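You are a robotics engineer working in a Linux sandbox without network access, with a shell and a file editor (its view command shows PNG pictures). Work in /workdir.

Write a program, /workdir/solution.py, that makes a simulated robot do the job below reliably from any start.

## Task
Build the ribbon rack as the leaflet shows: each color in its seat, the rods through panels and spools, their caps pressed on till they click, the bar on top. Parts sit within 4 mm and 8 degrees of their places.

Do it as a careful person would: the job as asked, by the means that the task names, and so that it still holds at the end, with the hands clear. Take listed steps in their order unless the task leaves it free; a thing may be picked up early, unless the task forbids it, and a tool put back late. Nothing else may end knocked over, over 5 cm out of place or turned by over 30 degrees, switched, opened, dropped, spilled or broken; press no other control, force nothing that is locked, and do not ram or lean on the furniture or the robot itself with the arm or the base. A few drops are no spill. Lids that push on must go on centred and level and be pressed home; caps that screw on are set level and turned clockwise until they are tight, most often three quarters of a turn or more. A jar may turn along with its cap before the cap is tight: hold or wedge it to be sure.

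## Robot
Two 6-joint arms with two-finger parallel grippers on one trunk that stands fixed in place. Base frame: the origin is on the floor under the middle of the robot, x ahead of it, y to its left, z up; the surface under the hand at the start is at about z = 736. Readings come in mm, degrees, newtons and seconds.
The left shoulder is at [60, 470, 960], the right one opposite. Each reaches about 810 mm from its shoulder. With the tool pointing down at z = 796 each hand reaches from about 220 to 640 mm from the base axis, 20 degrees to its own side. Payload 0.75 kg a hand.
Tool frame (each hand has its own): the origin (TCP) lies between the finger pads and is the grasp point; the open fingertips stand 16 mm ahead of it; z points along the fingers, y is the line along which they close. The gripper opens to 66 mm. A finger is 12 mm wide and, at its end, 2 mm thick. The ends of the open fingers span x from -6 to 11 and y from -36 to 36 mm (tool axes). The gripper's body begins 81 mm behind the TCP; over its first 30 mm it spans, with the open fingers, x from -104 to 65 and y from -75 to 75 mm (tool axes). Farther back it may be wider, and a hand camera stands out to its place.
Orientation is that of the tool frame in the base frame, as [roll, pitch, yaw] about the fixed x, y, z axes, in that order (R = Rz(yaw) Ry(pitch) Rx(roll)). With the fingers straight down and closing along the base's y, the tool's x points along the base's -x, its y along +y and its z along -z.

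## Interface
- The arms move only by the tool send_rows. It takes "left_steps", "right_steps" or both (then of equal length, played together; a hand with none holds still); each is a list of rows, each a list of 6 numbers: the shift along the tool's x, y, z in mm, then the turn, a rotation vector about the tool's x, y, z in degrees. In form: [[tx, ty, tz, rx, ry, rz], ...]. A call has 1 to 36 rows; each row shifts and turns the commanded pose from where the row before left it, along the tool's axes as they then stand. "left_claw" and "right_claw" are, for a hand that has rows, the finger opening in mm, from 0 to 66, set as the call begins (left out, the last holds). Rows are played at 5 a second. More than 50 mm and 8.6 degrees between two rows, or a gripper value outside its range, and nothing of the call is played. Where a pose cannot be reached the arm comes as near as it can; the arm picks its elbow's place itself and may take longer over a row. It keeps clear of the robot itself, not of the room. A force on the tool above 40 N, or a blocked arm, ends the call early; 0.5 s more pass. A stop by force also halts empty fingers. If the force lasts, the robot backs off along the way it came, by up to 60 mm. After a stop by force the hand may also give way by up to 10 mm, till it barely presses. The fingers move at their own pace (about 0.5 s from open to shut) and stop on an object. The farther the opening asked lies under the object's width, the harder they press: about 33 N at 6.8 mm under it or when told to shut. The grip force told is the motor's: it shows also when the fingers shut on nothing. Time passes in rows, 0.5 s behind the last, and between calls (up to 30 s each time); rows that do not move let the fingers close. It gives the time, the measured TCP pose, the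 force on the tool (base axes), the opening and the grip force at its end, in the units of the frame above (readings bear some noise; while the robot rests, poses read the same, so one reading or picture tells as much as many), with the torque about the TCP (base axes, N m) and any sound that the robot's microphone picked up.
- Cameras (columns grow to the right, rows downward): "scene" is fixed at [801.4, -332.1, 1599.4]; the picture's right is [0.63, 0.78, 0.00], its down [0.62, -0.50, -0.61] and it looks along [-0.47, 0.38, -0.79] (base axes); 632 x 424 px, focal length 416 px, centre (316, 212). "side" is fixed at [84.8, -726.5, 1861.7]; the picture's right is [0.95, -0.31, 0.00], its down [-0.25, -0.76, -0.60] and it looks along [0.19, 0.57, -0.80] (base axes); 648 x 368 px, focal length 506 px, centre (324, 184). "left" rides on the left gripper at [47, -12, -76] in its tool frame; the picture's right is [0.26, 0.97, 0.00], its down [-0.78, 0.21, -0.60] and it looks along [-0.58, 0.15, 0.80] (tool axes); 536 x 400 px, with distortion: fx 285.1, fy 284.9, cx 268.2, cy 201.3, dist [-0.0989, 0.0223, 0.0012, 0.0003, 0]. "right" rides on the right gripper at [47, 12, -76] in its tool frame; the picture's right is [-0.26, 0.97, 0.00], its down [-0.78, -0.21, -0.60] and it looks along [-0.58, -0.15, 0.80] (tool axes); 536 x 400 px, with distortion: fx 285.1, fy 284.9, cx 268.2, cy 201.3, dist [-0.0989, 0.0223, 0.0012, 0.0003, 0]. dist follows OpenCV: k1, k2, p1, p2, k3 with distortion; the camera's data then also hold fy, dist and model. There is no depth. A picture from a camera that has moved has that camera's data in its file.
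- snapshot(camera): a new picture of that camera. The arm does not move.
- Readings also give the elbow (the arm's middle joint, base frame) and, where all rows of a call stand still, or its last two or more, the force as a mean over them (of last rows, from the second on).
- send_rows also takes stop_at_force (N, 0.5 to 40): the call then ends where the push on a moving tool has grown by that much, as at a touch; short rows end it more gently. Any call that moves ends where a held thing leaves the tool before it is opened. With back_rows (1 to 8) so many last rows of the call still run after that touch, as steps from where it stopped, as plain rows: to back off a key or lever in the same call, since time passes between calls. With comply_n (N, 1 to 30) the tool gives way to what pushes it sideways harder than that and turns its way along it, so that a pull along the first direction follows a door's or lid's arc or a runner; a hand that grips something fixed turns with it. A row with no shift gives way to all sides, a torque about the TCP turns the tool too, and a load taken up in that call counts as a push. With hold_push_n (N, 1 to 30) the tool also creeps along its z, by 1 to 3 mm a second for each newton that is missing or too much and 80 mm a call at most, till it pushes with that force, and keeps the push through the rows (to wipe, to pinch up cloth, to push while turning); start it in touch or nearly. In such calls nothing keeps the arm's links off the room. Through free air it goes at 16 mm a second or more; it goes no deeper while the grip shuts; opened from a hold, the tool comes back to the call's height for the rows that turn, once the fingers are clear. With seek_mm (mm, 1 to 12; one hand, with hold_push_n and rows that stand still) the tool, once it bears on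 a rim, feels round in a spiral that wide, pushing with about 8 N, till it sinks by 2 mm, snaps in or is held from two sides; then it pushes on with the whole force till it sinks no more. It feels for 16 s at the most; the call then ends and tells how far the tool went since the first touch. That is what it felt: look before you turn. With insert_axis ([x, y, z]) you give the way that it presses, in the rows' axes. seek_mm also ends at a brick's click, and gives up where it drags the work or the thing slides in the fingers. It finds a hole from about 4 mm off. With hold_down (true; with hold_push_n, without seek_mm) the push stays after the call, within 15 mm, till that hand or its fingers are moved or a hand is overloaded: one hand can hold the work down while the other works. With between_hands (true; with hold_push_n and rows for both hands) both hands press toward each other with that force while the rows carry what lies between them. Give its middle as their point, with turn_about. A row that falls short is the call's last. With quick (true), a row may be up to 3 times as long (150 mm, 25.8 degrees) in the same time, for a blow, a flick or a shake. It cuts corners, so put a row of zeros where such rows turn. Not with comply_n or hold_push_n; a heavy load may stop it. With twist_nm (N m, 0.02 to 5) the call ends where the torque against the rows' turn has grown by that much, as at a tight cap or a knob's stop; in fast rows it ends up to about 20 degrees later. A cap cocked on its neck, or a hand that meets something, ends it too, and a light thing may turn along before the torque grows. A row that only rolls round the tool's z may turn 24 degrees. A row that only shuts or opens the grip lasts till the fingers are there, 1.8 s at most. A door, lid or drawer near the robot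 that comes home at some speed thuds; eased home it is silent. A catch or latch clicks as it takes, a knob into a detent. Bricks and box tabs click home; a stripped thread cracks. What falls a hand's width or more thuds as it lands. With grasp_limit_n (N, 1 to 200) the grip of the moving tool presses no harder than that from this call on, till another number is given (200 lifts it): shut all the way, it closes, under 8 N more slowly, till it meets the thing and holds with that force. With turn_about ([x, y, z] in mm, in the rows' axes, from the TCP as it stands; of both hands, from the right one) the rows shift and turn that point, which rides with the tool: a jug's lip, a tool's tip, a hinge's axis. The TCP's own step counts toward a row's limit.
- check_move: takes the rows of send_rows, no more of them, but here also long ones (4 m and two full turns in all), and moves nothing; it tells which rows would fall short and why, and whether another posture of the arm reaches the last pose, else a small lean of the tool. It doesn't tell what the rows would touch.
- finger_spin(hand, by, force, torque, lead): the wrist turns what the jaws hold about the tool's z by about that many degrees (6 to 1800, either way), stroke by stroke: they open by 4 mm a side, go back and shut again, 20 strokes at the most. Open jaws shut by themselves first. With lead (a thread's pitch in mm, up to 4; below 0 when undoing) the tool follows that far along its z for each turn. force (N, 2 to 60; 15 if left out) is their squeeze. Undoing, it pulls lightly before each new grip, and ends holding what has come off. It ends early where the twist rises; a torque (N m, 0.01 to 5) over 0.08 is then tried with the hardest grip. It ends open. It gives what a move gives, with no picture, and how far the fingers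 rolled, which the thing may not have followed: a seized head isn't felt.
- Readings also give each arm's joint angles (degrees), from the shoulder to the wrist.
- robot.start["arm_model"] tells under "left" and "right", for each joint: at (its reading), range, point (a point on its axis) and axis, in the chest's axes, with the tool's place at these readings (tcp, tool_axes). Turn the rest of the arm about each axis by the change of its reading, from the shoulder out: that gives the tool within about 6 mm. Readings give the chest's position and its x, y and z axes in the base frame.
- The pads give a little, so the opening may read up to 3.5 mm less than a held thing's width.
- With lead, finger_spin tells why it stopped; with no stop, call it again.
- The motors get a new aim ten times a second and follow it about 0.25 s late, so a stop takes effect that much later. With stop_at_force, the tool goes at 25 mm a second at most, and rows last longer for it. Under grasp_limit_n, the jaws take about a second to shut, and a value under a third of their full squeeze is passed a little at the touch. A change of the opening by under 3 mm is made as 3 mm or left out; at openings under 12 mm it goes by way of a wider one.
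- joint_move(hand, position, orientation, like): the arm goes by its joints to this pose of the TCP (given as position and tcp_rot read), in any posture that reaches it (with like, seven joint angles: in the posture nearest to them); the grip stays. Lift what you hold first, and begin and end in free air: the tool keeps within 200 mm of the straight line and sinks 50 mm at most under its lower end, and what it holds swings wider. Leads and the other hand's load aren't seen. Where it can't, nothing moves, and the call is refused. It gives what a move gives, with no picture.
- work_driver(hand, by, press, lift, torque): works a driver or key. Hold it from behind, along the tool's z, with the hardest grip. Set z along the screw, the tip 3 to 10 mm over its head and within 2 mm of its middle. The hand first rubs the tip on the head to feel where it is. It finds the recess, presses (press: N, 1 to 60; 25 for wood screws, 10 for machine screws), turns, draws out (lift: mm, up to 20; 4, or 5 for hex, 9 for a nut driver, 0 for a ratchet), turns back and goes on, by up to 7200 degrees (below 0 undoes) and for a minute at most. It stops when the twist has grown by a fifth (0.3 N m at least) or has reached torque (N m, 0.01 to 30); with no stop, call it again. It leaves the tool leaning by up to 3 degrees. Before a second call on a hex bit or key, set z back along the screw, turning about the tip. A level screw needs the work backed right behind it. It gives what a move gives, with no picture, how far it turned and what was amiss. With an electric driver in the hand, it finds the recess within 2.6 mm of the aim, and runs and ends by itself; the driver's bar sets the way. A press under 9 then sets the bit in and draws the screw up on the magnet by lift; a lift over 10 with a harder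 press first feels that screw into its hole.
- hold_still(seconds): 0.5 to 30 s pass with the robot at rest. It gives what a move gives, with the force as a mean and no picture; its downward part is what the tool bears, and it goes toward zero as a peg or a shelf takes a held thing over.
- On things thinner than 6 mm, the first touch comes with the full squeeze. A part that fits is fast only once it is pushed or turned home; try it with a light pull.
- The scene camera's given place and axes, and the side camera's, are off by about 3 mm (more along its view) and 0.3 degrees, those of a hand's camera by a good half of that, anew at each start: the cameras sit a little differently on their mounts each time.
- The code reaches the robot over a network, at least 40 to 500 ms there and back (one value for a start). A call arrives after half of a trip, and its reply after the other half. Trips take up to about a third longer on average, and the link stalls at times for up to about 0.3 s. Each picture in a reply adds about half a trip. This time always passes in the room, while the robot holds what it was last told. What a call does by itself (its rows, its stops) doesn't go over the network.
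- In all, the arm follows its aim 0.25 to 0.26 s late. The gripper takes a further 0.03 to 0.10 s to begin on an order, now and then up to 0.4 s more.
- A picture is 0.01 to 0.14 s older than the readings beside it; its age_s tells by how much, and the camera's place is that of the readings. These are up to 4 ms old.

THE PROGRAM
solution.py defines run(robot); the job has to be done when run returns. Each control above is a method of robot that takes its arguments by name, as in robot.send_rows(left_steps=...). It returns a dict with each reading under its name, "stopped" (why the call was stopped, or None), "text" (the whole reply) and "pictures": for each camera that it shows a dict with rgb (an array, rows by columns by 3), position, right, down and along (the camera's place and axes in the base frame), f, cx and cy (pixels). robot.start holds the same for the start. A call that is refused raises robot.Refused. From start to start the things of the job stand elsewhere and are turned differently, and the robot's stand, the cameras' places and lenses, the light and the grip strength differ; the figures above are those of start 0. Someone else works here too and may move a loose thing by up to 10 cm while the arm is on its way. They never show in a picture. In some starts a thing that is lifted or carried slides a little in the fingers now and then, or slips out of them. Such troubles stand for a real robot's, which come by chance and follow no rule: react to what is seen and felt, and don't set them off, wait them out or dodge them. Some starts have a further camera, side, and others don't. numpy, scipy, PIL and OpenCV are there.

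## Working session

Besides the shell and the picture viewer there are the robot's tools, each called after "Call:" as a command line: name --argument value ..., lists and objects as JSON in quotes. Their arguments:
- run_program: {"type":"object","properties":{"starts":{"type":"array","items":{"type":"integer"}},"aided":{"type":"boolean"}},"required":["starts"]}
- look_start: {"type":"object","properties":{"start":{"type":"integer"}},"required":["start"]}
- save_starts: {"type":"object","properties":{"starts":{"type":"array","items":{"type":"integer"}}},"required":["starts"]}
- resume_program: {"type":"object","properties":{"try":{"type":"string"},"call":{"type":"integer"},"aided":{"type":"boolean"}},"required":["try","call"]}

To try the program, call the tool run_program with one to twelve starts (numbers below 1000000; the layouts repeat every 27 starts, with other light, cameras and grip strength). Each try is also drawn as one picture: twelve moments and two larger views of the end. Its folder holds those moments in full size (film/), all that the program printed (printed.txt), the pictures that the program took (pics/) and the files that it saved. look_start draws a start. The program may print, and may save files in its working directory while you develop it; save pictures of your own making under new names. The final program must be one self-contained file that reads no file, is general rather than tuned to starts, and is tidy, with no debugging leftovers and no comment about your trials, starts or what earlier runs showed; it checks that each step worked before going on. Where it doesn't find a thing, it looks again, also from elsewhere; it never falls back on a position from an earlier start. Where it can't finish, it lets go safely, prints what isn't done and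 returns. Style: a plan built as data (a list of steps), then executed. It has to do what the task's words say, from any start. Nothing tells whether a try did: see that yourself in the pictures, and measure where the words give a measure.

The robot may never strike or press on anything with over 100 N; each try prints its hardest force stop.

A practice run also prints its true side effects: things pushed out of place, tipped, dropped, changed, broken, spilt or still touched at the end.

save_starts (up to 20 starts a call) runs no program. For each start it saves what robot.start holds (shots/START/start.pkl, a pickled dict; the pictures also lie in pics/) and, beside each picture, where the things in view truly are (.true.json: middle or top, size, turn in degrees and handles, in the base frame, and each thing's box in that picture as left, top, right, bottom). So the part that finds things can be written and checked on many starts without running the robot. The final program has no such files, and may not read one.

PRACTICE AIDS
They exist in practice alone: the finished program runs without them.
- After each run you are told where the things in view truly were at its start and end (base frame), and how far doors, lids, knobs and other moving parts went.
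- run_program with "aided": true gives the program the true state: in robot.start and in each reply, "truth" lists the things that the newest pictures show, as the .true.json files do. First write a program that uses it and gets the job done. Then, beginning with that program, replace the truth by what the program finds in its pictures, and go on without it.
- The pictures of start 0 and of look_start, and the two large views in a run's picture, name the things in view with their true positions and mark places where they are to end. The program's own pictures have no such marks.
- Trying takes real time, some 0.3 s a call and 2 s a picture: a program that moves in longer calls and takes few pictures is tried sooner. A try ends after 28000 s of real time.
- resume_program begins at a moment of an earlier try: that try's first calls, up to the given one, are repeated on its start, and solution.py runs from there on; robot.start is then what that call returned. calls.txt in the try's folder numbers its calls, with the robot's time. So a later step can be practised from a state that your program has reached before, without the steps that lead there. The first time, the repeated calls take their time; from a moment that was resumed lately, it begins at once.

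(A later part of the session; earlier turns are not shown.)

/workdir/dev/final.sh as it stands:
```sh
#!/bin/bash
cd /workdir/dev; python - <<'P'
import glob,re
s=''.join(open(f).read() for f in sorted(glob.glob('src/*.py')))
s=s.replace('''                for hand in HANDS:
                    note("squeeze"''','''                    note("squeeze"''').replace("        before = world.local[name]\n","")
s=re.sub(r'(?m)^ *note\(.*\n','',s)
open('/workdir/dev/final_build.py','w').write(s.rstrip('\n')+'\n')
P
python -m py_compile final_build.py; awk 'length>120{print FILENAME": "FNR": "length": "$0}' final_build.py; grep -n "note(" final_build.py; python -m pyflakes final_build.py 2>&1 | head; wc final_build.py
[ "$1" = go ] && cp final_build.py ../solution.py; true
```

```bash
cd /workdir; grep -v " mv " runs/072_start156/log.txt | cut -c1-200 | sed -n '/STEP 17/,$p'
```

```text
[754] STEP 17 set_in ['bar'] real 57 t 1369.70
[760] search bar 1 [0.51 0.49 0.01 0.01 0.01 0.01] scene camera
[760] rummage bar 0.41 260 [521.75  52.34 830.56] [ 0.38 -0.26  0.89]
[762]    pursue base [0.61 0.61] 0.62 [-0.74 -1.23 -0.12 -0.19  0.1  -0.09]
[762]    pursue bar [0.12 0.92] 0.69 [-0.66  9.03  2.75 10.65 -3.22  3.89]
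[762] seated bar [-0.37  3.98  0.79] 11.20 (0.92 0.69) (0.73 1.00)
[762] choice 0.78 left base [ 0.   0.  79.6] lean 24.00
[765]    pursue base [0.82 0.82] 0.60 [ 0.03 -6.27 -1.79 -0.62  0.27 -0.26]
[765]    pursue bar [0.87 0.87] 0.66 [ 0.19 -0.01  0.12 -0.07 -0.03 -0.01]
[767]    pursue base [0.74 0.74] 0.56 [ 0.31 -0.39  0.19  0.02  0.02 -0.07]
[768]   align [0.85 0.54 0.23] [-0.85 -0.54  0.23]
[769] grasp bar 11.00 28.90
[771]    pursue bar [0.78 0.78 0.  ] 0.46 [ 0.16  0.03  1.44 -1.04 -0.75  0.57]
[771]    pursue base [0.77 0.77] 0.23 [-0.27 -0.14 -0.16 -0.03  0.11  0.06]
[771] in hand [ 0.19  0.03  1.39 -1.03 -0.74  0.57]
[772] watch [ 75  35 190] 0.50
[774]    pursue base [0.53 0.53] 0.95 [-1.26 -3.53 -2.93 -0.53  0.14  0.51]
[774]    pursue bar [0.71 0.71 2.  ] 0.77 [ 1.11  1.07  0.75 -0.18  0.28 -0.06]
[775]    pursue bar [0.71 0.71 0.  ] 0.45 [ 0.05 -0.51  0.07  0.36 -0.17 -0.03]
[775]    pursue base [0.83 0.83] 0.28 [ 0.04  0.69 -0.16  0.07  0.07 -0.01]
[777]    pursue base [0.53 0.53] 0.94 [ 0.12  0.34 -0.09  0.04 -0.02 -0.01]
[777]    pursue bar [0.68 0.68 2.  ] 0.86 [-0.43  0.34  0.12  0.14  0.1  -0.01]
[778]    pursue bar [0.73 0.73 0.  ] 0.45 [ 0.02 -0.02 -0.07 -0.07 -0.12 -0.04]
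[778]    pursue base [0.79 0.79] 0.38 [ 0.32  0.25  0.63  0.1  -0.02 -0.07]
[779]   align [0.1  0.64 0.34] [ 0.1  -0.58 -0.11]
[780]   align [0.4  0.62 0.27] [-0.4   0.42 -0.11]
[782]    pursue base [0.5 0.5] 0.87 [-0.15 -0.12 -0.06  0.01 -0.    0.02]
[782]    pursue bar [0.68 0.68 2.  ] 0.81 [ 0.12  0.38 -0.23  0.06  0.04 -0.13]
[783]    pursue bar [0.73 0.73 0.  ] 0.44 [ 0.03 -0.05 -0.18 -0.02 -0.22 -0.04]
[783]    pursue base [0.86 0.86] 0.40 [-0.1   0.52  0.39  0.05  0.09 -0.09]
[783]  stage 8 [-0.2  -0.37  6.16] [-0.14 -0.1  -0.07]
[785]  rub 1 [ 3.75 -1.24  0.46]
[786]  rub -1 [-3.74 -0.04  0.5 ]
[787]  rub 1 [ 4.43 -0.82  0.58]
[788]  rub 0 [ 0.82 -0.44  0.19]
[789]    pursue base [0.49 0.49] 0.81 [ 0.14 -0.45 -0.04  0.01 -0.   -0.01]
[789]    pursue bar [0.67 0.67 2.  ] 0.75 [-0.08  0.52  0.17  0.04  0.2  -0.17]
[790]    pursue bar [0.68 0.68 0.  ] 0.42 [-0.02 -0.09 -0.34 -0.01 -0.14 -0.21]
[790]    pursue base [0.81 0.81] 0.40 [ 1.07  1.06  0.05  0.    0.09 -0.12]
[790]  stage -0.50 [-0.02 -0.5   0.48] [ 0.11  0.11 -0.26]
[794]    pursue base [0.83 0.83] 0.66 [-1.75 -0.14 -0.27  0.28  0.08  0.15]
[794]    pursue bar [0.93 0.93] 0.66 [ 0.14  0.13  0.12  1.27  0.12 -0.06]
[794] seated bar [0.14 0.13 0.12] 1.27 (0.93 0.66) (0.59 1.00)
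[795]    pursue base [0.55 0.55] 0.95 [ 0.31  0.05 -0.06  0.02  0.    0.  ]
[795]    pursue bar [0.77 0.77] 0.88 [-0.06  0.28 -0.17  0.45 -0.05 -0.14]
[795] seated bar [-0.07  0.26 -0.15] 0.47 (0.77 0.88) (0.23 1.00)
[797] END real 206
```

```bash
cd /workdir/dev; ./final.sh go; cp ../solution.py solution_073.py; cp -r src src_bak15; diff solution_063.py solution_073.py
```

```text
python3.13: No module named pyflakes
  2104  13255 112631 final_build.py
1241c1241
<                 for hand in rows:
---
>                 for hand in HANDS:
1286c1286
< WELL_MATCHED, EVIDENT, HALF_MATCHED, UNMATCHED, CLEARLY_BETTER = 0.75, 0.55, 0.48, 0.22, 0.18
---
> WELL_MATCHED, EVIDENT, CONFIRMED, HALF_MATCHED, UNMATCHED, CLEARLY_BETTER = 0.75, 0.55, 0.5, 0.48, 0.22, 0.18
1390c1390,1391
<         misleading = name == "bar" and (near.match < HALF_MATCHED or sight.bar_shift(best.world) > 7)
---
>         trusted = near if self.world.parent[name] == "table" else best
>         misleading = name == "bar" and (trusted.match < HALF_MATCHED or sight.bar_shift(best.world) > 7)
1464c1465
<         pool = sorted(map(rated, guesses), key=lambda entry: -entry[0])
---
>         pool = unvaried = sorted(map(rated, guesses), key=lambda entry: -entry[0])
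1476c1477
<         return pool[0]
---
>         return pool[0] if pool[0][0] > CONFIRMED else unvaried[0]
1495c1496
<         if rating > 0.5 or quality > strictness * CONVINCING[kind]:
---
>         if rating > CONFIRMED or quality > strictness * CONVINCING[kind]:
1531,1532c1532,1535
< BETWEEN_ROWS = [Seat(shift(x, 0, PLATE_TOP + TENON_LENGTH) @ turn(Z, 90 * DEG), Z, 45, (12, -1), risk=1.5)
<                 for x in (-25, 0, 25)]
---
> PERCHES = dict(  # a panel can wait between the rows of spools, the bar on the dividers of an empty tray
>     panel=[Seat(shift(x, 0, PLATE_TOP + TENON_LENGTH) @ turn(Z, 90 * DEG), Z, 45, (12, -1), risk=1.5)
>            for x in (-25, 0, 25)],
>     bar=[Seat(shift(z=12.5), Z, 10, holder=holder) for holder in ("first tray", "second tray")])
1604,1605c1607
<         if kind == "panel":
<             places += BETWEEN_ROWS
---
>         places += PERCHES.get(kind, [])
1884a1887,1888
>                 if name == "bar" and stage < 0 and attempt >= 2:  # nearly home, it is better judged and taken anew
>                     break
```

Call:
run_program --starts '[164,165,166,167,168,169,170,171,172,173,174,175]'

```text
start 164: the program ran to its end; ended at 915 s after 516 calls; force stops 0; side effects: none; picture: runs/073_start164/film.png
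truly, at the start (base frame, mm): oak rack base middle [515.0, -17.0, 765.0], turned -85.0 degrees; red ribbon spool middle [350.0, 103.0, 778.0], turned -170.0 degrees; orange ribbon spool middle [386.0, -244.0, 778.0], turned 172.0 degrees; yellow ribbon spool middle [332.0, 206.0, 778.0], turned -170.0 degrees; green ribbon spool middle [400.0, -141.0, 778.0], turned 172.0 degrees; blue ribbon spool middle [372.0, -347.0, 778.0], turned 172.0 degrees; purple ribbon spool middle [359.0, 52.0, 778.0], turned -170.0 degrees; pink ribbon spool middle [379.0, -296.0, 778.0], turned 172.0 degrees; teal ribbon spool middle [323.0, 257.0, 778.0], turned -170.0 degrees; brown ribbon spool middle [393.0, -193.0, 778.0], turned 172.0 degrees; black ribbon spool middle [341.0, 155.0, 778.0], turned -170.0 degrees; white end panel middle [534.0, -181.0, 801.0], turned -92.0 degrees; white end panel middle [532.0, -231.0, 801.0], turned -92.0 degrees; wooden rod middle [502.0, 255.0, 769.0], turned -170.0 degrees; wooden rod middle [554.0, 264.0, 769.0], turned -170.0 degrees; oak tie bar middle [640.0, -64.0, 758.0], turned -102.0 degrees
truly, at the end (base frame, mm): oak rack base middle [515.0, -17.0, 765.0], turned -85.0 degrees; red ribbon spool middle [475.0, 33.0, 790.0], turned 5.0 degrees; orange ribbon spool middle [476.0, 6.0, 791.0], turned 5.0 degrees; yellow ribbon spool middle [480.0, -20.0, 791.0], turned 4.0 degrees; green ribbon spool middle [481.0, -47.0, 790.0], turned -175.0 degrees; blue ribbon spool middle [484.0, -73.0, 790.0], turned 5.0 degrees; purple ribbon spool middle [546.0, 38.0, 790.0], turned 5.0 degrees; pink ribbon spool middle [548.0, 11.0, 791.0], turned 5.0 degrees; teal ribbon spool middle [552.0, -14.0, 790.0], turned 5.0 degrees;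 brown ribbon spool middle [552.0, -40.0, 790.0], turned 5.0 degrees; black ribbon spool middle [556.0, -66.0, 790.0], turned 5.0 degrees; white end panel middle [509.0, 58.0, 801.0], turned -86.0 degrees; white end panel middle [521.0, -93.0, 801.0], turned -85.0 degrees; wooden rod middle [479.0, -16.0, 790.0], turned -176.0 degrees; wooden rod middle [551.0, -11.0, 790.0], turned 5.0 degrees; oak tie bar middle [516.0, -17.0, 838.0], turned -86.0 degrees
The rack is built.

start 165: the program ran to its end; ended at 1054 s after 598 calls; force stops 0; side effects: none; picture: runs/073_start165/film.png
truly, at the start (base frame, mm): oak rack base middle [407.0, 242.0, 763.0], turned -81.0 degrees; red ribbon spool middle [282.0, 131.0, 776.0], turned -169.0 degrees; orange ribbon spool middle [352.0, -153.0, 776.0], turned 176.0 degrees; yellow ribbon spool middle [262.0, 233.0, 776.0], turned -169.0 degrees; green ribbon spool middle [359.0, -49.0, 776.0], turned 176.0 degrees; blue ribbon spool middle [345.0, -257.0, 776.0], turned 176.0 degrees; purple ribbon spool middle [292.0, 80.0, 776.0], turned -169.0 degrees; pink ribbon spool middle [349.0, -205.0, 776.0], turned 176.0 degrees; teal ribbon spool middle [252.0, 284.0, 776.0], turned -169.0 degrees; brown ribbon spool middle [356.0, -101.0, 776.0], turned 176.0 degrees; black ribbon spool middle [272.0, 182.0, 776.0], turned -169.0 degrees; white end panel middle [559.0, -135.0, 799.0], turned -107.0 degrees; white end panel middle [545.0, -183.0, 799.0], turned -107.0 degrees; wooden rod middle [514.0, 274.0, 767.0], turned -176.0 degrees; wooden rod middle [566.0, 277.0, 767.0], turned -176.0 degrees; oak tie bar middle [524.0, 34.0, 756.0], turned -85.0 degrees
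truly, at the end (base frame, mm): oak rack base middle [411.0, 105.0, 763.0], turned -98.0 degrees; red ribbon spool middle [383.0, 162.0, 789.0], turned 172.0 degrees; orange ribbon spool middle [379.0, 136.0, 789.0], turned -8.0 degrees; yellow ribbon spool middle [376.0, 110.0, 788.0], turned -8.0 degrees; green ribbon spool middle [371.0, 84.0, 789.0], turned 172.0 degrees; blue ribbon spool middle [367.0, 59.0, 789.0], turned -8.0 degrees; purple ribbon spool middle [455.0, 152.0, 788.0], turned 172.0 degrees; pink ribbon spool middle [450.0, 126.0, 789.0], turned -8.0 degrees; teal ribbon spool middle [446.0, 101.0, 788.0], turned -8.0 degrees; brown ribbon spool middle [442.0, 74.0, 789.0], turned 172.0 degrees; black ribbon spool middle [440.0, 48.0, 789.0], turned -8.0 degrees; white end panel middle [421.0, 179.0, 799.0], turned -98.0 degrees; white end panel middle [400.0, 30.0, 799.0], turned -98.0 degrees; wooden rod middle [376.0, 114.0, 788.0], turned 171.0 degrees; wooden rod middle [447.0, 103.0, 788.0], turned 172.0 degrees; oak tie bar middle [411.0, 104.0, 836.0], turned -98.0 degrees
Trouble with the bar: a move was cut short: stopped in row 9 (left hand): the held thing left the tool; the commanded pose is now the measured one
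Trouble with the bar: the bar does not go in
The rack is built.

start 166: the program ran to its end; ended at 1001 s after 517 calls; force stops 0; side effects: none; picture: runs/073_start166/film.png
truly, at the start (base frame, mm): oak rack base middle [459.0, 25.0, 759.0], turned 117.0 degrees; red ribbon spool middle [289.0, 170.0, 772.0], turned -175.0 degrees; orange ribbon spool middle [339.0, -245.0, 772.0], turned -168.0 degrees; yellow ribbon spool middle [280.0, 273.0, 772.0], turned -175.0 degrees; green ribbon spool middle [318.0, -143.0, 772.0], turned -168.0 degrees; blue ribbon spool middle [361.0, -346.0, 772.0], turned -168.0 degrees; purple ribbon spool middle [293.0, 118.0, 772.0], turned -175.0 degrees; pink ribbon spool middle [350.0, -295.0, 772.0], turned -168.0 degrees; teal ribbon spool middle [276.0, 325.0, 772.0], turned -175.0 degrees; brown ribbon spool middle [328.0, -194.0, 772.0], turned -168.0 degrees; black ribbon spool middle [285.0, 222.0, 772.0], turned -175.0 degrees; white end panel middle [543.0, -212.0, 795.0], turned -112.0 degrees; white end panel middle [524.0, -258.0, 795.0], turned -112.0 degrees; wooden rod middle [426.0, 287.0, 763.0], turned -171.0 degrees; wooden rod middle [477.0, 295.0, 763.0], turned -171.0 degrees; oak tie bar middle [593.0, 72.0, 752.0], turned -80.0 degrees
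truly, at the end (base frame, mm): oak rack base middle [458.0, 25.0, 759.0], turned 117.0 degrees; red ribbon spool middle [401.0, 56.0, 784.0], turned -153.0 degrees; orange ribbon spool middle [413.0, 32.0, 784.0], turned 27.0 degrees; yellow ribbon spool middle [426.0, 9.0, 784.0], turned 27.0 degrees; green ribbon spool middle [439.0, -14.0, 784.0], turned 27.0 degrees; blue ribbon spool middle [450.0, -38.0, 785.0], turned 27.0 degrees; purple ribbon spool middle [466.0, 88.0, 785.0], turned -153.0 degrees; pink ribbon spool middle [479.0, 66.0, 784.0], turned 27.0 degrees; teal ribbon spool middle [490.0, 41.0, 784.0], turned 27.0 degrees; brown ribbon spool middle [502.0, 18.0, 784.0], turned 27.0 degrees; black ribbon spool middle [514.0, -6.0, 784.0], turned 27.0 degrees; white end panel middle [424.0, 92.0, 795.0], turned -63.0 degrees; white end panel middle [493.0, -42.0, 795.0], turned -63.0 degrees; wooden rod middle [489.0, 45.0, 783.0], turned -153.0 degrees; oak tie bar middle [459.0, 25.0, 832.0], turned -63.0 degrees; teal rod cap middle [532.0, -40.0, 783.0], turned 27.0 degrees
Trouble with the bar: the bar is not where it was
The rack is built.

start 167: the program ran to its end; ended at 302 s after 137 calls; force stops 0; side effects: none; picture: runs/073_start167/film.png
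truly, at the start (base frame, mm): oak rack base middle [462.0, 98.0, 757.0], turned -76.0 degrees; red ribbon spool middle [318.0, 116.0, 770.0], turned -170.0 degrees; orange ribbon spool middle [335.0, -140.0, 770.0], turned -169.0 degrees; yellow ribbon spool middle [300.0, 219.0, 770.0], turned -170.0 degrees; green ribbon spool middle [315.0, -38.0, 770.0], turned -169.0 degrees; blue ribbon spool middle [355.0, -242.0, 770.0], turned -169.0 degrees; purple ribbon spool middle [328.0, 65.0, 770.0], turned -170.0 degrees; pink ribbon spool middle [345.0, -191.0, 770.0], turned -169.0 degrees; teal ribbon spool middle [291.0, 270.0, 770.0], turned -170.0 degrees; brown ribbon spool middle [325.0, -89.0, 770.0], turned -169.0 degrees; black ribbon spool middle [309.0, 167.0, 770.0], turned -170.0 degrees; white end panel middle [491.0, -120.0, 793.0], turned -59.0 degrees; white end panel middle [517.0, -163.0, 793.0], turned -59.0 degrees; wooden rod middle [522.0, 369.0, 761.0], turned -163.0 degrees; wooden rod middle [572.0, 384.0, 761.0], turned -163.0 degrees; oak tie bar middle [589.0, 151.0, 750.0], turned -79.0 degrees
truly, at the end (base frame, mm): oak rack base middle [462.0, 98.0, 757.0], turned -76.0 degrees; red ribbon spool middle [318.0, 116.0, 770.0], turned -169.0 degrees; orange ribbon spool middle [336.0, -139.0, 770.0], turned -169.0 degrees; yellow ribbon spool middle [300.0, 219.0, 770.0], turned -170.0 degrees; green ribbon spool middle [316.0, -37.0, 770.0], turned -169.0 degrees; blue ribbon spool middle [356.0, -241.0, 770.0], turned -169.0 degrees; purple ribbon spool middle [485.0, 159.0, 782.0], turned -166.0 degrees; pink ribbon spool middle [396.0, 30.0, 764.0], turned -178.0 degrees; teal ribbon spool middle [291.0, 270.0, 770.0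], turned -170.0 degrees; brown ribbon spool middle [326.0, -88.0, 770.0], turned -169.0 degrees; black ribbon spool middle [309.0, 168.0, 770.0], turned -169.0 degrees; white end panel middle [491.0, -120.0, 793.0], turned -59.0 degrees; white end panel middle [517.0, -163.0, 793.0], turned -59.0 degrees; wooden rod middle [522.0, 369.0, 761.0], turned -163.0 degrees; wooden rod middle [572.0, 384.0, 761.0], turned -163.0 degrees; oak tie bar middle [589.0, 151.0, 750.0], turned -79.0 degrees
Trouble with the pink spool: something holds the left hand up
Trouble with the pink spool: the pink spool has slid in the fingers
Trouble with the pink spool: the pink spool has slid in the fingers
Trouble with the pink spool: the pink spool has slid in the fingers
Trouble with the pink spool: the pink spool has slid in the fingers
Trouble with the pink spool: the pink spool has slid in the fingers
Trouble with the pink spool: the pink spool has slid in the fingers
Giving up: the pink spool is not in its place after 8 attempts. Not in place: pink spool, teal spool, brown spool, black spool, red spool, orange spool, yellow spool, green spool, blue spool, first panel, second panel, first rod, second rod, first cap, second cap, bar

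start 168: the program ran to its end; ended at 1011 s after 497 calls; force stops 0; side effects: none; picture: runs/073_start168/film.png
truly, at the start (base frame, mm): oak rack base middle [468.0, 133.0, 746.0], turned -72.0 degrees; red ribbon spool middle [407.0, 343.0, 759.0], turned -180.0 degrees; orange ribbon spool middle [345.0, -43.0, 759.0], turned -170.0 degrees; yellow ribbon spool middle [407.0, 447.0, 759.0], turned -180.0 degrees; green ribbon spool middle [327.0, 59.0, 759.0], turned -170.0 degrees; blue ribbon spool middle [363.0, -146.0, 759.0], turned -170.0 degrees; purple ribbon spool middle [408.0, 291.0, 759.0], turned -180.0 degrees; pink ribbon spool middle [354.0, -95.0, 759.0], turned -170.0 degrees; teal ribbon spool middle [406.0, 499.0, 759.0], turned -180.0 degrees; brown ribbon spool middle [336.0, 8.0, 759.0], turned -170.0 degrees; black ribbon spool middle [407.0, 395.0, 759.0], turned -180.0 degrees; white end panel middle [565.0, -45.0, 782.0], turned -78.0 degrees; white end panel middle [576.0, -93.0, 782.0], turned -78.0 degrees; wooden rod middle [494.0, 402.0, 750.0], turned -165.0 degrees; wooden rod middle [545.0, 415.0, 750.0], turned -165.0 degrees; oak tie bar middle [596.0, 215.0, 739.0], turned -82.0 degrees
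truly, at the end (base frame, mm): oak rack base middle [468.0, 133.0, 746.0], turned -72.0 degrees; red ribbon spool middle [417.0, 172.0, 771.0], turned -162.0 degrees; orange ribbon spool middle [427.0, 147.0, 772.0], turned -162.0 degrees; yellow ribbon spool middle [434.0, 122.0, 772.0], turned -160.0 degrees; green ribbon spool middle [443.0, 98.0, 771.0], turned -161.0 degrees; blue ribbon spool middle [452.0, 72.0, 771.0], turned -162.0 degrees; purple ribbon spool middle [486.0, 194.0, 771.0], turned -162.0 degrees; pink ribbon spool middle [494.0, 169.0, 771.0], turned -162.0 degrees; teal ribbon spool middle [503.0, 145.0, 772.0], turned 18.0 degrees; brown ribbon spool middle [511.0, 120.0, 772.0], turned 18.0 degrees; black ribbon spool middle [520.0, 95.0, 772.0], turned 18.0 degrees; white end panel middle [445.0, 205.0, 782.0], turned 108.0 degrees; white end panel middle [492.0, 62.0, 782.0], turned -72.0 degrees; wooden rod middle [433.0, 126.0, 771.0], turned -162.0 degrees; wooden rod middle [501.0, 148.0, 771.0], turned -162.0 degrees; oak tie bar middle [468.0, 134.0, 819.0], turned -72.0 degrees
The rack is built.

start 169: the program ran to its end; ended at 945 s after 510 calls; force stops 0; side effects: none; picture: runs/073_start169/film.png
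truly, at the start (base frame, mm): oak rack base middle [439.0, 207.0, 753.0], turned -86.0 degrees; red ribbon spool middle [318.0, 385.0, 766.0], turned -165.0 degrees; orange ribbon spool middle [330.0, -52.0, 766.0], turned -165.0 degrees; yellow ribbon spool middle [291.0, 486.0, 766.0], turned -165.0 degrees; green ribbon spool middle [303.0, 48.0, 766.0], turned -165.0 degrees; blue ribbon spool middle [356.0, -153.0, 766.0], turned -165.0 degrees; purple ribbon spool middle [331.0, 335.0, 766.0], turned -165.0 degrees; pink ribbon spool middle [343.0, -103.0, 766.0], turned -165.0 degrees; teal ribbon spool middle [278.0, 536.0, 766.0], turned -165.0 degrees; brown ribbon spool middle [316.0, -2.0, 766.0], turned -165.0 degrees; black ribbon spool middle [305.0, 436.0, 766.0], turned -165.0 degrees; white end panel middle [499.0, -4.0, 789.0], turned -87.0 degrees; white end panel middle [502.0, -54.0, 789.0], turned -87.0 degrees; wooden rod middle [493.0, 465.0, 757.0], turned -162.0 degrees; wooden rod middle [543.0, 481.0, 757.0], turned -162.0 degrees; oak tie bar middle [619.0, 178.0, 746.0], turned -67.0 degrees
truly, at the end (base frame, mm): oak rack base middle [439.0, 207.0, 753.0], turned -86.0 degrees; red ribbon spool middle [400.0, 256.0, 778.0], turned 4.0 degrees; orange ribbon spool middle [402.0, 230.0, 778.0], turned 4.0 degrees; yellow ribbon spool middle [403.0, 204.0, 778.0], turned 4.0 degrees; green ribbon spool middle [405.0, 178.0, 778.0], turned -176.0 degrees; blue ribbon spool middle [408.0, 152.0, 778.0], turned 4.0 degrees; purple ribbon spool middle [471.0, 261.0, 778.0], turned -176.0 degrees; pink ribbon spool middle [472.0, 235.0, 778.0], turned -176.0 degrees; teal ribbon spool middle [476.0, 209.0, 778.0], turned -176.0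 degrees; brown ribbon spool middle [476.0, 184.0, 778.0], turned -176.0 degrees; black ribbon spool middle [479.0, 158.0, 778.0], turned 4.0 degrees; white end panel middle [434.0, 282.0, 789.0], turned 94.0 degrees; white end panel middle [445.0, 131.0, 789.0], turned -86.0 degrees; wooden rod middle [405.0, 208.0, 777.0], turned -176.0 degrees; wooden rod middle [476.0, 213.0, 777.0], turned -176.0 degrees; oak tie bar middle [440.0, 206.0, 826.0], turned -86.0 degrees
The rack is built.

start 170: the program ran to its end; ended at 1073 s after 568 calls; force stops 0; side effects: none; picture: runs/073_start170/film.png
truly, at the start (base frame, mm): oak rack base middle [427.0, 153.0, 747.0], turned -80.0 degrees; red ribbon spool middle [284.0, 170.0, 760.0], turned -180.0 degrees; orange ribbon spool middle [308.0, -207.0, 760.0], turned -170.0 degrees; yellow ribbon spool middle [283.0, 274.0, 760.0], turned -180.0 degrees; green ribbon spool middle [291.0, -104.0, 760.0], turned -170.0 degrees; blue ribbon spool middle [325.0, -309.0, 760.0], turned -170.0 degrees; purple ribbon spool middle [284.0, 118.0, 760.0], turned -180.0 degrees; pink ribbon spool middle [317.0, -258.0, 760.0], turned -170.0 degrees; teal ribbon spool middle [283.0, 326.0, 760.0], turned -180.0 degrees; brown ribbon spool middle [300.0, -155.0, 760.0], turned -170.0 degrees; black ribbon spool middle [283.0, 222.0, 760.0], turned -180.0 degrees; white end panel middle [452.0, -77.0, 783.0], turned -80.0 degrees; white end panel middle [461.0, -126.0, 783.0], turned -80.0 degrees; wooden rod middle [517.0, 337.0, 751.0], turned -174.0 degrees; wooden rod middle [568.0, 342.0, 751.0], turned -174.0 degrees; oak tie bar middle [590.0, -48.0, 740.0], turned 97.0 degrees
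truly, at the end (base frame, mm): oak rack base middle [428.0, 153.0, 747.0], turned -81.0 degrees; red ribbon spool middle [384.0, 199.0, 773.0], turned 9.0 degrees; orange ribbon spool middle [389.0, 173.0, 772.0], turned 9.0 degrees; yellow ribbon spool middle [393.0, 148.0, 773.0], turned 9.0 degrees; green ribbon spool middle [396.0, 121.0, 773.0], turned 9.0 degrees; blue ribbon spool middle [400.0, 96.0, 772.0], turned 9.0 degrees; purple ribbon spool middle [455.0, 210.0, 773.0], turned 9.0 degrees; pink ribbon spool middle [460.0, 185.0, 772.0], turned 9.0 degrees; teal ribbon spool middle [464.0, 159.0, 772.0], turned -171.0 degrees; brown ribbon spool middle [468.0, 133.0, 772.0], turned 9.0 degrees; black ribbon spool middle [473.0, 107.0, 772.0], turned 9.0 degrees; white end panel middle [415.0, 227.0, 783.0], turned -81.0 degrees; white end panel middle [439.0, 78.0, 783.0], turned -81.0 degrees; wooden rod middle [392.0, 151.0, 772.0], turned -171.0 degrees; wooden rod middle [463.0, 162.0, 772.0], turned -171.0 degrees; oak tie bar middle [428.0, 153.0, 820.0], turned 99.0 degrees
The rack is built.

start 171: the program ran to its end; ended at 1077 s after 526 calls; force stops 0; side effects: none; picture: runs/073_start171/film.png
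truly, at the start (base frame, mm): oak rack base middle [464.0, 89.0, 754.0], turned -80.0 degrees; red ribbon spool middle [285.0, 232.0, 767.0], turned -176.0 degrees; orange ribbon spool middle [386.0, -180.0, 767.0], turned -168.0 degrees; yellow ribbon spool middle [277.0, 336.0, 767.0], turned -176.0 degrees; green ribbon spool middle [365.0, -79.0, 767.0], turned -168.0 degrees; blue ribbon spool middle [407.0, -282.0, 767.0], turned -168.0 degrees; purple ribbon spool middle [289.0, 180.0, 767.0], turned -176.0 degrees; pink ribbon spool middle [396.0, -231.0, 767.0], turned -168.0 degrees; teal ribbon spool middle [273.0, 388.0, 767.0], turned -176.0 degrees; brown ribbon spool middle [375.0, -130.0, 767.0], turned -168.0 degrees; black ribbon spool middle [281.0, 284.0, 767.0], turned -176.0 degrees; white end panel middle [503.0, -165.0, 790.0], turned -47.0 degrees; white end panel middle [537.0, -201.0, 790.0], turned -47.0 degrees; wooden rod middle [458.0, 354.0, 758.0], turned 152.0 degrees; wooden rod middle [504.0, 329.0, 758.0], turned 152.0 degrees; oak tie bar middle [613.0, 45.0, 747.0], turned 94.0 degrees
truly, at the end (base frame, mm): oak rack base middle [464.0, 89.0, 754.0], turned -80.0 degrees; red ribbon spool middle [420.0, 135.0, 779.0], turned 10.0 degrees; orange ribbon spool middle [425.0, 109.0, 779.0], turned 10.0 degrees; yellow ribbon spool middle [428.0, 83.0, 779.0], turned 10.0 degrees; green ribbon spool middle [434.0, 58.0, 779.0], turned -171.0 degrees; blue ribbon spool middle [438.0, 32.0, 779.0], turned 10.0 degrees; purple ribbon spool middle [492.0, 147.0, 779.0], turned 10.0 degrees; pink ribbon spool middle [495.0, 120.0, 779.0], turned 10.0 degrees; teal ribbon spool middle [499.0, 94.0, 779.0], turned -170.0 degrees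; brown ribbon spool middle [505.0, 69.0, 779.0], turned 10.0 degrees; black ribbon spool middle [509.0, 43.0, 779.0], turned 10.0 degrees; white end panel middle [451.0, 163.0, 790.0], turned -80.0 degrees; white end panel middle [476.0, 14.0, 790.0], turned -81.0 degrees; wooden rod middle [499.0, 99.0, 778.0], turned -171.0 degrees; wooden rod middle [429.0, 87.0, 778.0], turned -170.0 degrees; oak tie bar middle [463.0, 89.0, 827.0], turned 99.0 degrees
The rack is built.

start 172: the program ran to its end; ended at 888 s after 500 calls; force stops 0; side effects: none; picture: runs/073_start172/film.png
truly, at the start (base frame, mm): oak rack base middle [448.0, 37.0, 752.0], turned -85.0 degrees; red ribbon spool middle [324.0, 85.0, 765.0], turned -172.0 degrees; orange ribbon spool middle [378.0, -220.0, 765.0], turned -166.0 degrees; yellow ribbon spool middle [311.0, 188.0, 765.0], turned -172.0 degrees; green ribbon spool middle [353.0, -119.0, 765.0], turned -166.0 degrees; blue ribbon spool middle [403.0, -321.0, 765.0], turned -166.0 degrees; purple ribbon spool middle [331.0, 33.0, 765.0], turned -172.0 degrees; pink ribbon spool middle [390.0, -271.0, 765.0], turned -166.0 degrees; teal ribbon spool middle [304.0, 240.0, 765.0], turned -172.0 degrees; brown ribbon spool middle [365.0, -170.0, 765.0], turned -166.0 degrees; black ribbon spool middle [318.0, 136.0, 765.0], turned -172.0 degrees; white end panel middle [524.0, -220.0, 788.0], turned -80.0 degrees; white end panel middle [533.0, -269.0, 788.0], turned -80.0 degrees; wooden rod middle [473.0, 269.0, 756.0], turned -156.0 degrees; wooden rod middle [521.0, 289.0, 756.0], turned -156.0 degrees; oak tie bar middle [637.0, 30.0, 745.0], turned 93.0 degrees
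truly, at the end (base frame, mm): oak rack base middle [448.0, 37.0, 752.0], turned -85.0 degrees; red ribbon spool middle [408.0, 86.0, 777.0], turned -176.0 degrees; orange ribbon spool middle [409.0, 60.0, 777.0], turned 5.0 degrees; yellow ribbon spool middle [412.0, 33.0, 777.0], turned -175.0 degrees; green ribbon spool middle [414.0, 8.0, 777.0], turned 5.0 degrees; blue ribbon spool middle [417.0, -19.0, 777.0], turned 5.0 degrees; purple ribbon spool middle [480.0, 92.0, 777.0], turned -175.0 degrees; pink ribbon spool middle [482.0, 65.0, 777.0], turned 5.0 degrees; teal ribbon spool middle [483.0, 39.0, 777.0], turned 5.0 degrees; brown ribbon spool middle [485.0, 14.0, 777.0], turned 4.0 degrees; black ribbon spool middle [487.0, -13.0, 777.0], turned 5.0 degrees; white end panel middle [442.0, 112.0, 788.0], turned -86.0 degrees; white end panel middle [453.0, -39.0, 788.0], turned -86.0 degrees; wooden rod middle [411.0, 38.0, 776.0], turned -176.0 degrees; wooden rod middle [483.0, 43.0, 776.0], turned -176.0 degrees; oak tie bar middle [448.0, 36.0, 825.0], turned 94.0 degrees
The rack is built.

start 173: the program ran to its end; ended at 1180 s after 542 calls; force stops 0; side effects: none; picture: runs/073_start173/film.png
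truly, at the start (base frame, mm): oak rack base middle [506.0, 61.0, 750.0], turned -83.0 degrees; red ribbon spool middle [340.0, 262.0, 763.0], turned -160.0 degrees; orange ribbon spool middle [366.0, -141.0, 763.0], turned -177.0 degrees; yellow ribbon spool middle [305.0, 360.0, 763.0], turned -160.0 degrees; green ribbon spool middle [360.0, -37.0, 763.0], turned -177.0 degrees; blue ribbon spool middle [371.0, -245.0, 763.0], turned -177.0 degrees; purple ribbon spool middle [358.0, 213.0, 763.0], turned -160.0 degrees; pink ribbon spool middle [368.0, -193.0, 763.0], turned -177.0 degrees; teal ribbon spool middle [287.0, 409.0, 763.0], turned -160.0 degrees; brown ribbon spool middle [363.0, -89.0, 763.0], turned -177.0 degrees; black ribbon spool middle [323.0, 311.0, 763.0], turned -160.0 degrees; white end panel middle [497.0, -121.0, 786.0], turned -65.0 degrees; white end panel middle [518.0, -167.0, 786.0], turned -65.0 degrees; wooden rod middle [509.0, 300.0, 754.0], turned -153.0 degrees; wooden rod middle [555.0, 323.0, 754.0], turned -153.0 degrees; oak tie bar middle [651.0, 129.0, 743.0], turned -70.0 degrees
truly, at the end (base frame, mm): oak rack base middle [506.0, 61.0, 750.0], turned -83.0 degrees; red ribbon spool middle [465.0, 108.0, 775.0], turned 7.0 degrees; orange ribbon spool middle [467.0, 82.0, 775.0], turned -173.0 degrees; yellow ribbon spool middle [471.0, 57.0, 775.0], turned 7.0 degrees; green ribbon spool middle [473.0, 30.0, 776.0], turned 7.0 degrees; blue ribbon spool middle [476.0, 5.0, 775.0], turned 7.0 degrees; purple ribbon spool middle [536.0, 118.0, 776.0], turned 7.0 degrees; pink ribbon spool middle [538.0, 91.0, 776.0], turned 7.0 degrees; teal ribbon spool middle [542.0, 65.0, 776.0], turned -173.0 degrees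; brown ribbon spool middle [545.0, 39.0, 776.0], turned 7.0 degrees; black ribbon spool middle [548.0, 13.0, 775.0], turned 7.0 degrees; white end panel middle [497.0, 135.0, 786.0], turned -83.0 degrees; white end panel middle [515.0, -14.0, 786.0], turned -83.0 degrees; wooden rod middle [470.0, 60.0, 775.0], turned -173.0 degrees; wooden rod middle [542.0, 69.0, 775.0], turned -173.0 degrees; oak tie bar middle [506.0, 61.0, 823.0], turned -83.0 degrees
The rack is built.

start 174: the program ran to its end; ended at 1016 s after 479 calls; force stops 0; side effects: none; picture: runs/073_start174/film.png
truly, at the start (base frame, mm): oak rack base middle [473.0, -7.0, 748.0], turned 92.0 degrees; red ribbon spool middle [295.0, 175.0, 761.0], turned -163.0 degrees; orange ribbon spool middle [364.0, -268.0, 761.0], turned -165.0 degrees; yellow ribbon spool middle [265.0, 274.0, 761.0], turned -163.0 degrees; green ribbon spool middle [336.0, -168.0, 761.0], turned -165.0 degrees; blue ribbon spool middle [391.0, -368.0, 761.0], turned -165.0 degrees; purple ribbon spool middle [310.0, 125.0, 761.0], turned -163.0 degrees; pink ribbon spool middle [377.0, -318.0, 761.0], turned -165.0 degrees; teal ribbon spool middle [250.0, 324.0, 761.0], turned -163.0 degrees; brown ribbon spool middle [350.0, -218.0, 761.0], turned -165.0 degrees; black ribbon spool middle [280.0, 224.0, 761.0], turned -163.0 degrees; white end panel middle [527.0, -164.0, 784.0], turned -86.0 degrees; white end panel middle [530.0, -214.0, 784.0], turned -86.0 degrees; wooden rod middle [462.0, 281.0, 752.0], turned -136.0 degrees; wooden rod middle [499.0, 317.0, 752.0], turned -136.0 degrees; oak tie bar middle [614.0, -50.0, 741.0], turned 94.0 degrees
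truly, at the end (base frame, mm): oak rack base middle [473.0, -7.0, 748.0], turned 92.0 degrees; red ribbon spool middle [436.0, 44.0, 773.0], turned 2.0 degrees; orange ribbon spool middle [437.0, 18.0, 773.0], turned 2.0 degrees; yellow ribbon spool middle [438.0, -8.0, 773.0], turned 2.0 degrees; green ribbon spool middle [438.0, -35.0, 773.0], turned -178.0 degrees; blue ribbon spool middle [440.0, -61.0, 773.0], turned 2.0 degrees; purple ribbon spool middle [507.0, 46.0, 773.0], turned 2.0 degrees; pink ribbon spool middle [508.0, 21.0, 773.0], turned 2.0 degrees; teal ribbon spool middle [509.0, -5.0, 773.0], turned -178.0 degrees; brown ribbon spool middle [510.0, -31.0, 773.0], turned 2.0 degrees; black ribbon spool middle [511.0, -57.0, 773.0], turned 2.0 degrees; white end panel middle [470.0, 68.0, 784.0], turned -88.0 degrees; white end panel middle [477.0, -83.0, 784.0], turned -87.0 degrees; wooden rod middle [438.0, -5.0, 772.0], turned -177.0 degrees; wooden rod middle [508.0, -1.0, 772.0], turned 3.0 degrees; oak tie bar middle [473.0, -7.0, 821.0], turned 93.0 degrees
The rack is built.

start 175: the program ran to its end; ended at 911 s after 491 calls; force stops 0; side effects: none; picture: runs/073_start175/film.png
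truly, at the start (base frame, mm): oak rack base middle [467.0, 44.0, 759.0], turned 109.0 degrees; red ribbon spool middle [295.0, 217.0, 772.0], turned -178.0 degrees; orange ribbon spool middle [311.0, -230.0, 772.0], turned -169.0 degrees; yellow ribbon spool middle [291.0, 320.0, 772.0], turned -178.0 degrees; green ribbon spool middle [291.0, -128.0, 772.0], turned -169.0 degrees; blue ribbon spool middle [331.0, -332.0, 772.0], turned -169.0 degrees; purple ribbon spool middle [297.0, 165.0, 772.0], turned -178.0 degrees; pink ribbon spool middle [321.0, -281.0, 772.0], turned -169.0 degrees; teal ribbon spool middle [289.0, 372.0, 772.0], turned -178.0 degrees; brown ribbon spool middle [301.0, -179.0, 772.0], turned -169.0 degrees; black ribbon spool middle [293.0, 268.0, 772.0], turned -178.0 degrees; white end panel middle [470.0, -183.0, 795.0], turned -97.0 degrees; white end panel middle [464.0, -233.0, 795.0], turned -97.0 degrees; wooden rod middle [483.0, 328.0, 763.0], turned 161.0 degrees; wooden rod middle [532.0, 311.0, 763.0], turned 161.0 degrees; oak tie bar middle [602.0, 96.0, 752.0], turned -84.0 degrees
truly, at the end (base frame, mm): oak rack base middle [468.0, 43.0, 759.0], turned 109.0 degrees; red ribbon spool middle [418.0, 81.0, 784.0], turned 19.0 degrees; orange ribbon spool middle [425.0, 56.0, 784.0], turned 19.0 degrees; yellow ribbon spool middle [434.0, 31.0, 784.0], turned 19.0 degrees; green ribbon spool middle [441.0, 7.0, 784.0], turned 19.0 degrees; blue ribbon spool middle [451.0, -18.0, 784.0], turned 19.0 degrees; purple ribbon spool middle [485.0, 105.0, 784.0], turned 19.0 degrees; pink ribbon spool middle [494.0, 79.0, 784.0], turned 19.0 degrees; teal ribbon spool middle [501.0, 55.0, 784.0], turned -161.0 degrees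; brown ribbon spool middle [510.0, 30.0, 784.0], turned 19.0 degrees; black ribbon spool middle [519.0, 5.0, 784.0], turned 19.0 degrees; white end panel middle [443.0, 115.0, 795.0], turned -71.0 degrees; white end panel middle [492.0, -28.0, 795.0], turned -71.0 degrees; wooden rod middle [501.0, 59.0, 783.0], turned -162.0 degrees; wooden rod middle [433.0, 35.0, 783.0], turned -161.0 degrees; oak tie bar middle [468.0, 43.0, 832.0], turned -71.0 degrees
The rack is built.
```

```bash
cd /workdir; cmp solution.py dev/solution_073.py && echo same; cat dev/snaps.py dev/sheet2.py; sed -n '25,140p' runs/073_start167/calls.txt | cut -c1-60 | paste - - - - ; ls runs/073_start167/pics | grep png | tr '\n' ' '
```

```text
same
import glob,os,re,sys,json
R='/workdir/runs/'+sys.argv[1]
calls=[l.split() for l in open(R+'/calls.txt')]
snaps=[c for c in calls if c[-1]=='snapshot']
pics=sorted((f for f in glob.glob(R+'/pics/*.png') if not os.path.basename(f).startswith('000')),key=lambda f:int(os.path.basename(f).split('_')[0]))
print('; '.join(f"{c[0]} {float(c[1]):.0f}s {os.path.basename(p)[:5]}" for c,p in zip(snaps,pics) if int(sys.argv[2])<=int(c[0])<=int(sys.argv[3])))
import sys,glob
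from PIL import Image,ImageDraw
run=sys.argv[1]; fs=[glob.glob(f'/workdir/runs/{run}/pics/{int(n):03d}_*.png')[0] for n in sys.argv[2:]]
cols=3 if len(fs)>4 else 2; W,H=(536,400) if cols==3 else (804,600)
im=Image.new('RGB',(cols*W,H*((len(fs)+cols-1)//cols)))
for i,f in enumerate(fs):
    p=Image.open(f).convert('RGB'); s=min(W/p.width,H/p.height); p=p.resize((int(p.width*s),int(p.height*s)),Image.BICUBIC)
    ImageDraw.Draw(p).text((4,4),f.split('/')[-1],fill=(255,255,0)); im.paste(p,((i%cols)*W,(i//cols)*H))
im.save('/workdir/v/a.png')
25 57.2 s snapshot	26 59.3 s send_rows	27 61.4 s send_rows	28 63.2 s send_rows
29 66.3 s send_rows	30 66.5 s snapshot	31 69.5 s send_rows	32 69.7 s snapshot
33 72.3 s send_rows	34 72.5 s snapshot	35 74.9 s send_rows	36 77.2 s send_rows
37 77.3 s snapshot	38 79.3 s send_rows	39 81.8 s send_rows	40 83.3 s send_rows
41 83.5 s snapshot	42 89.4 s send_rows	43 94.0 s send_rows	44 94.1 s snapshot
45 96.9 s send_rows	46 97.0 s snapshot	47 99.0 s send_rows	48 101.1 s send_rows
49 104.2 s send_rows	50 104.4 s snapshot	51 108.1 s send_rows	52 108.2 s snapshot
53 110.9 s send_rows	54 111.0 s snapshot	55 113.2 s send_rows	56 115.3 s send_rows
57 117.8 s send_rows	58 118.0 s snapshot	59 120.1 s send_rows	60 122.5 s send_rows
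61 124.2 s send_rows	62 124.4 s snapshot	63 130.2 s send_rows	64 134.8 s send_rows
65 135.0 s snapshot	66 137.8 s send_rows	67 137.9 s snapshot	68 139.9 s send_rows
69 141.6 s send_rows	70 144.4 s send_rows	71 144.6 s snapshot	72 148.1 s send_rows
73 148.2 s snapshot	74 151.1 s send_rows	75 152.2 s send_rows	76 153.7 s send_rows
77 155.2 s send_rows	78 157.7 s send_rows	79 159.2 s send_rows	80 161.2 s send_rows
81 161.4 s snapshot	82 165.0 s send_rows	83 166.5 s send_rows	84 169.0 s send_rows
85 170.5 s send_rows	86 174.0 s send_rows	87 174.2 s snapshot	88 177.2 s send_rows
89 178.7 s send_rows	90 181.4 s send_rows	91 182.9 s send_rows	92 186.4 s send_rows
93 186.5 s snapshot	94 192.7 s send_rows	95 192.8 s snapshot	96 196.0 s send_rows
97 197.4 s send_rows	98 200.5 s send_rows	99 202.0 s send_rows	100 210.5 s send_rows
101 210.6 s snapshot	102 216.2 s send_rows	103 216.3 s snapshot	104 218.9 s send_rows
105 220.4 s send_rows	106 223.5 s send_rows	107 225.0 s send_rows	108 233.1 s send_rows
109 233.2 s snapshot	110 236.7 s send_rows	111 238.2 s send_rows	112 240.7 s send_rows
113 242.2 s send_rows	114 245.3 s send_rows	115 245.4 s snapshot	116 251.2 s send_rows
117 251.4 s snapshot	118 254.0 s send_rows	119 256.1 s send_rows	120 258.4 s send_rows
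121 258.6 s snapshot	122 261.4 s send_rows	123 262.9 s send_rows	124 265.4 s send_rows
125 266.9 s send_rows	126 272.0 s send_rows	127 272.2 s snapshot	128 275.3 s send_rows
129 275.5 s snapshot	130 278.7 s send_rows	131 284.2 s send_rows	132 287.3 s send_rows
133 289.0 s send_rows	134 291.5 s send_rows	135 293.6 s send_rows	136 298.5 s send_rows
137 302.2 s send_rows			
000_left.png 000_right.png 000_scene.png 000_side.png 006_side.png 007_scene.png 008_right.png 009_left.png 013_side.png 014_scene.png 015_right.png 016_left.png 020_side.png 021_scene.png 022_right.png 023_left.png 027_left.png 029_left.png 036_left.png 038_left.png 041_left.png 044_left.png 049_left.png 053_right.png 056_right.png 061_right.png 063_right.png 066_right.png 071_right.png 076_right.png 080_left.png 082_left.png 087_left.png 089_left.png 099_left.png 106_left.png 113_left.png 116_left.png 123_left.png 125_left.png 132_left.png 139_left.png 142_left.png 146_left.png 153_left.png 155_left.png 
```

View /workdir/runs/073_start167/film.png

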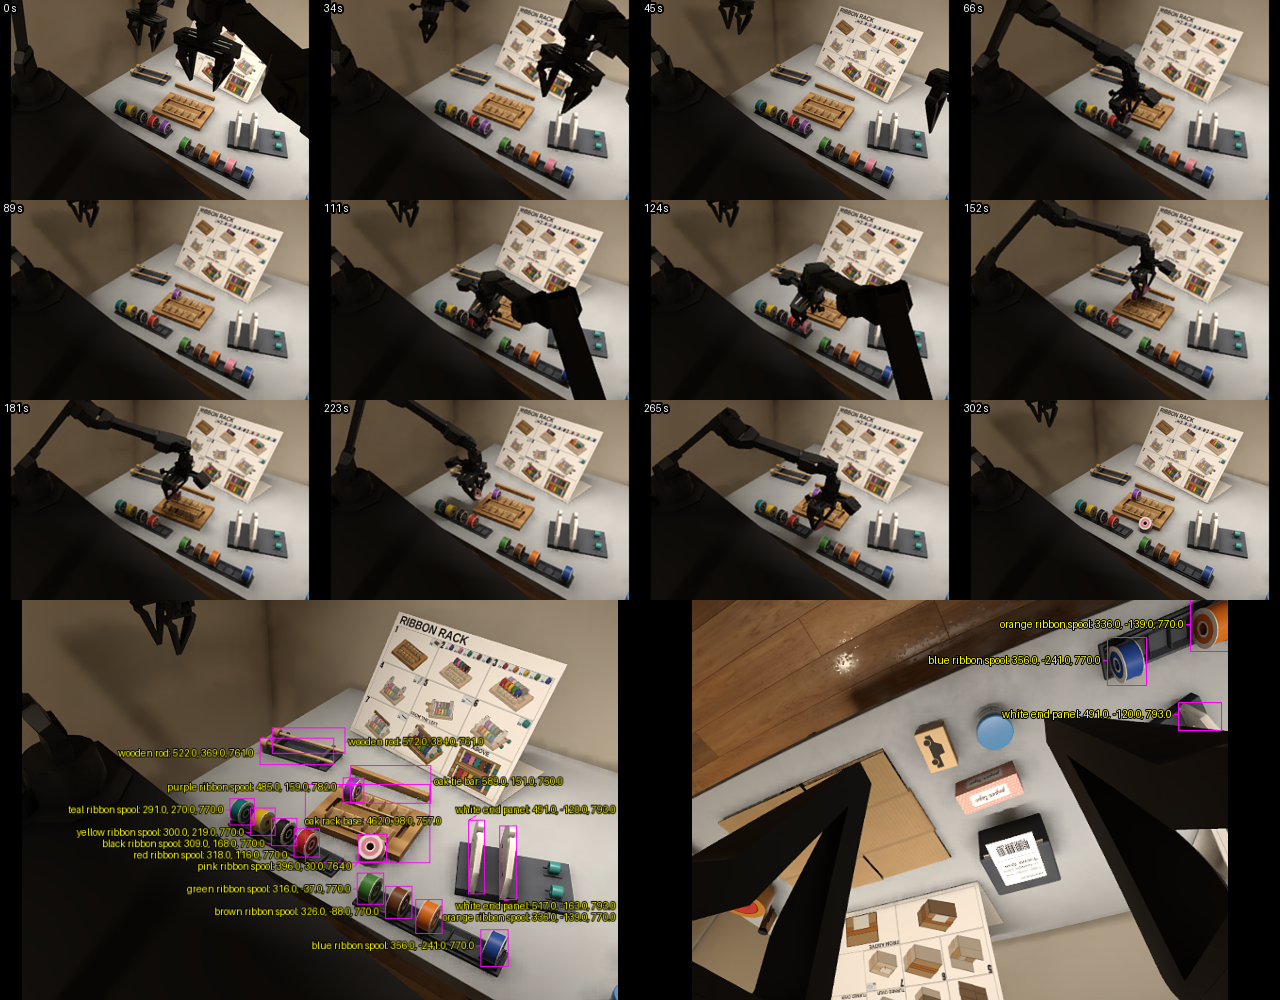

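```bash
cd /workdir; python dev/sheet2.py 073_start167 36 38 82 87 89 99 106 123 153
```

```text
(no output)
```

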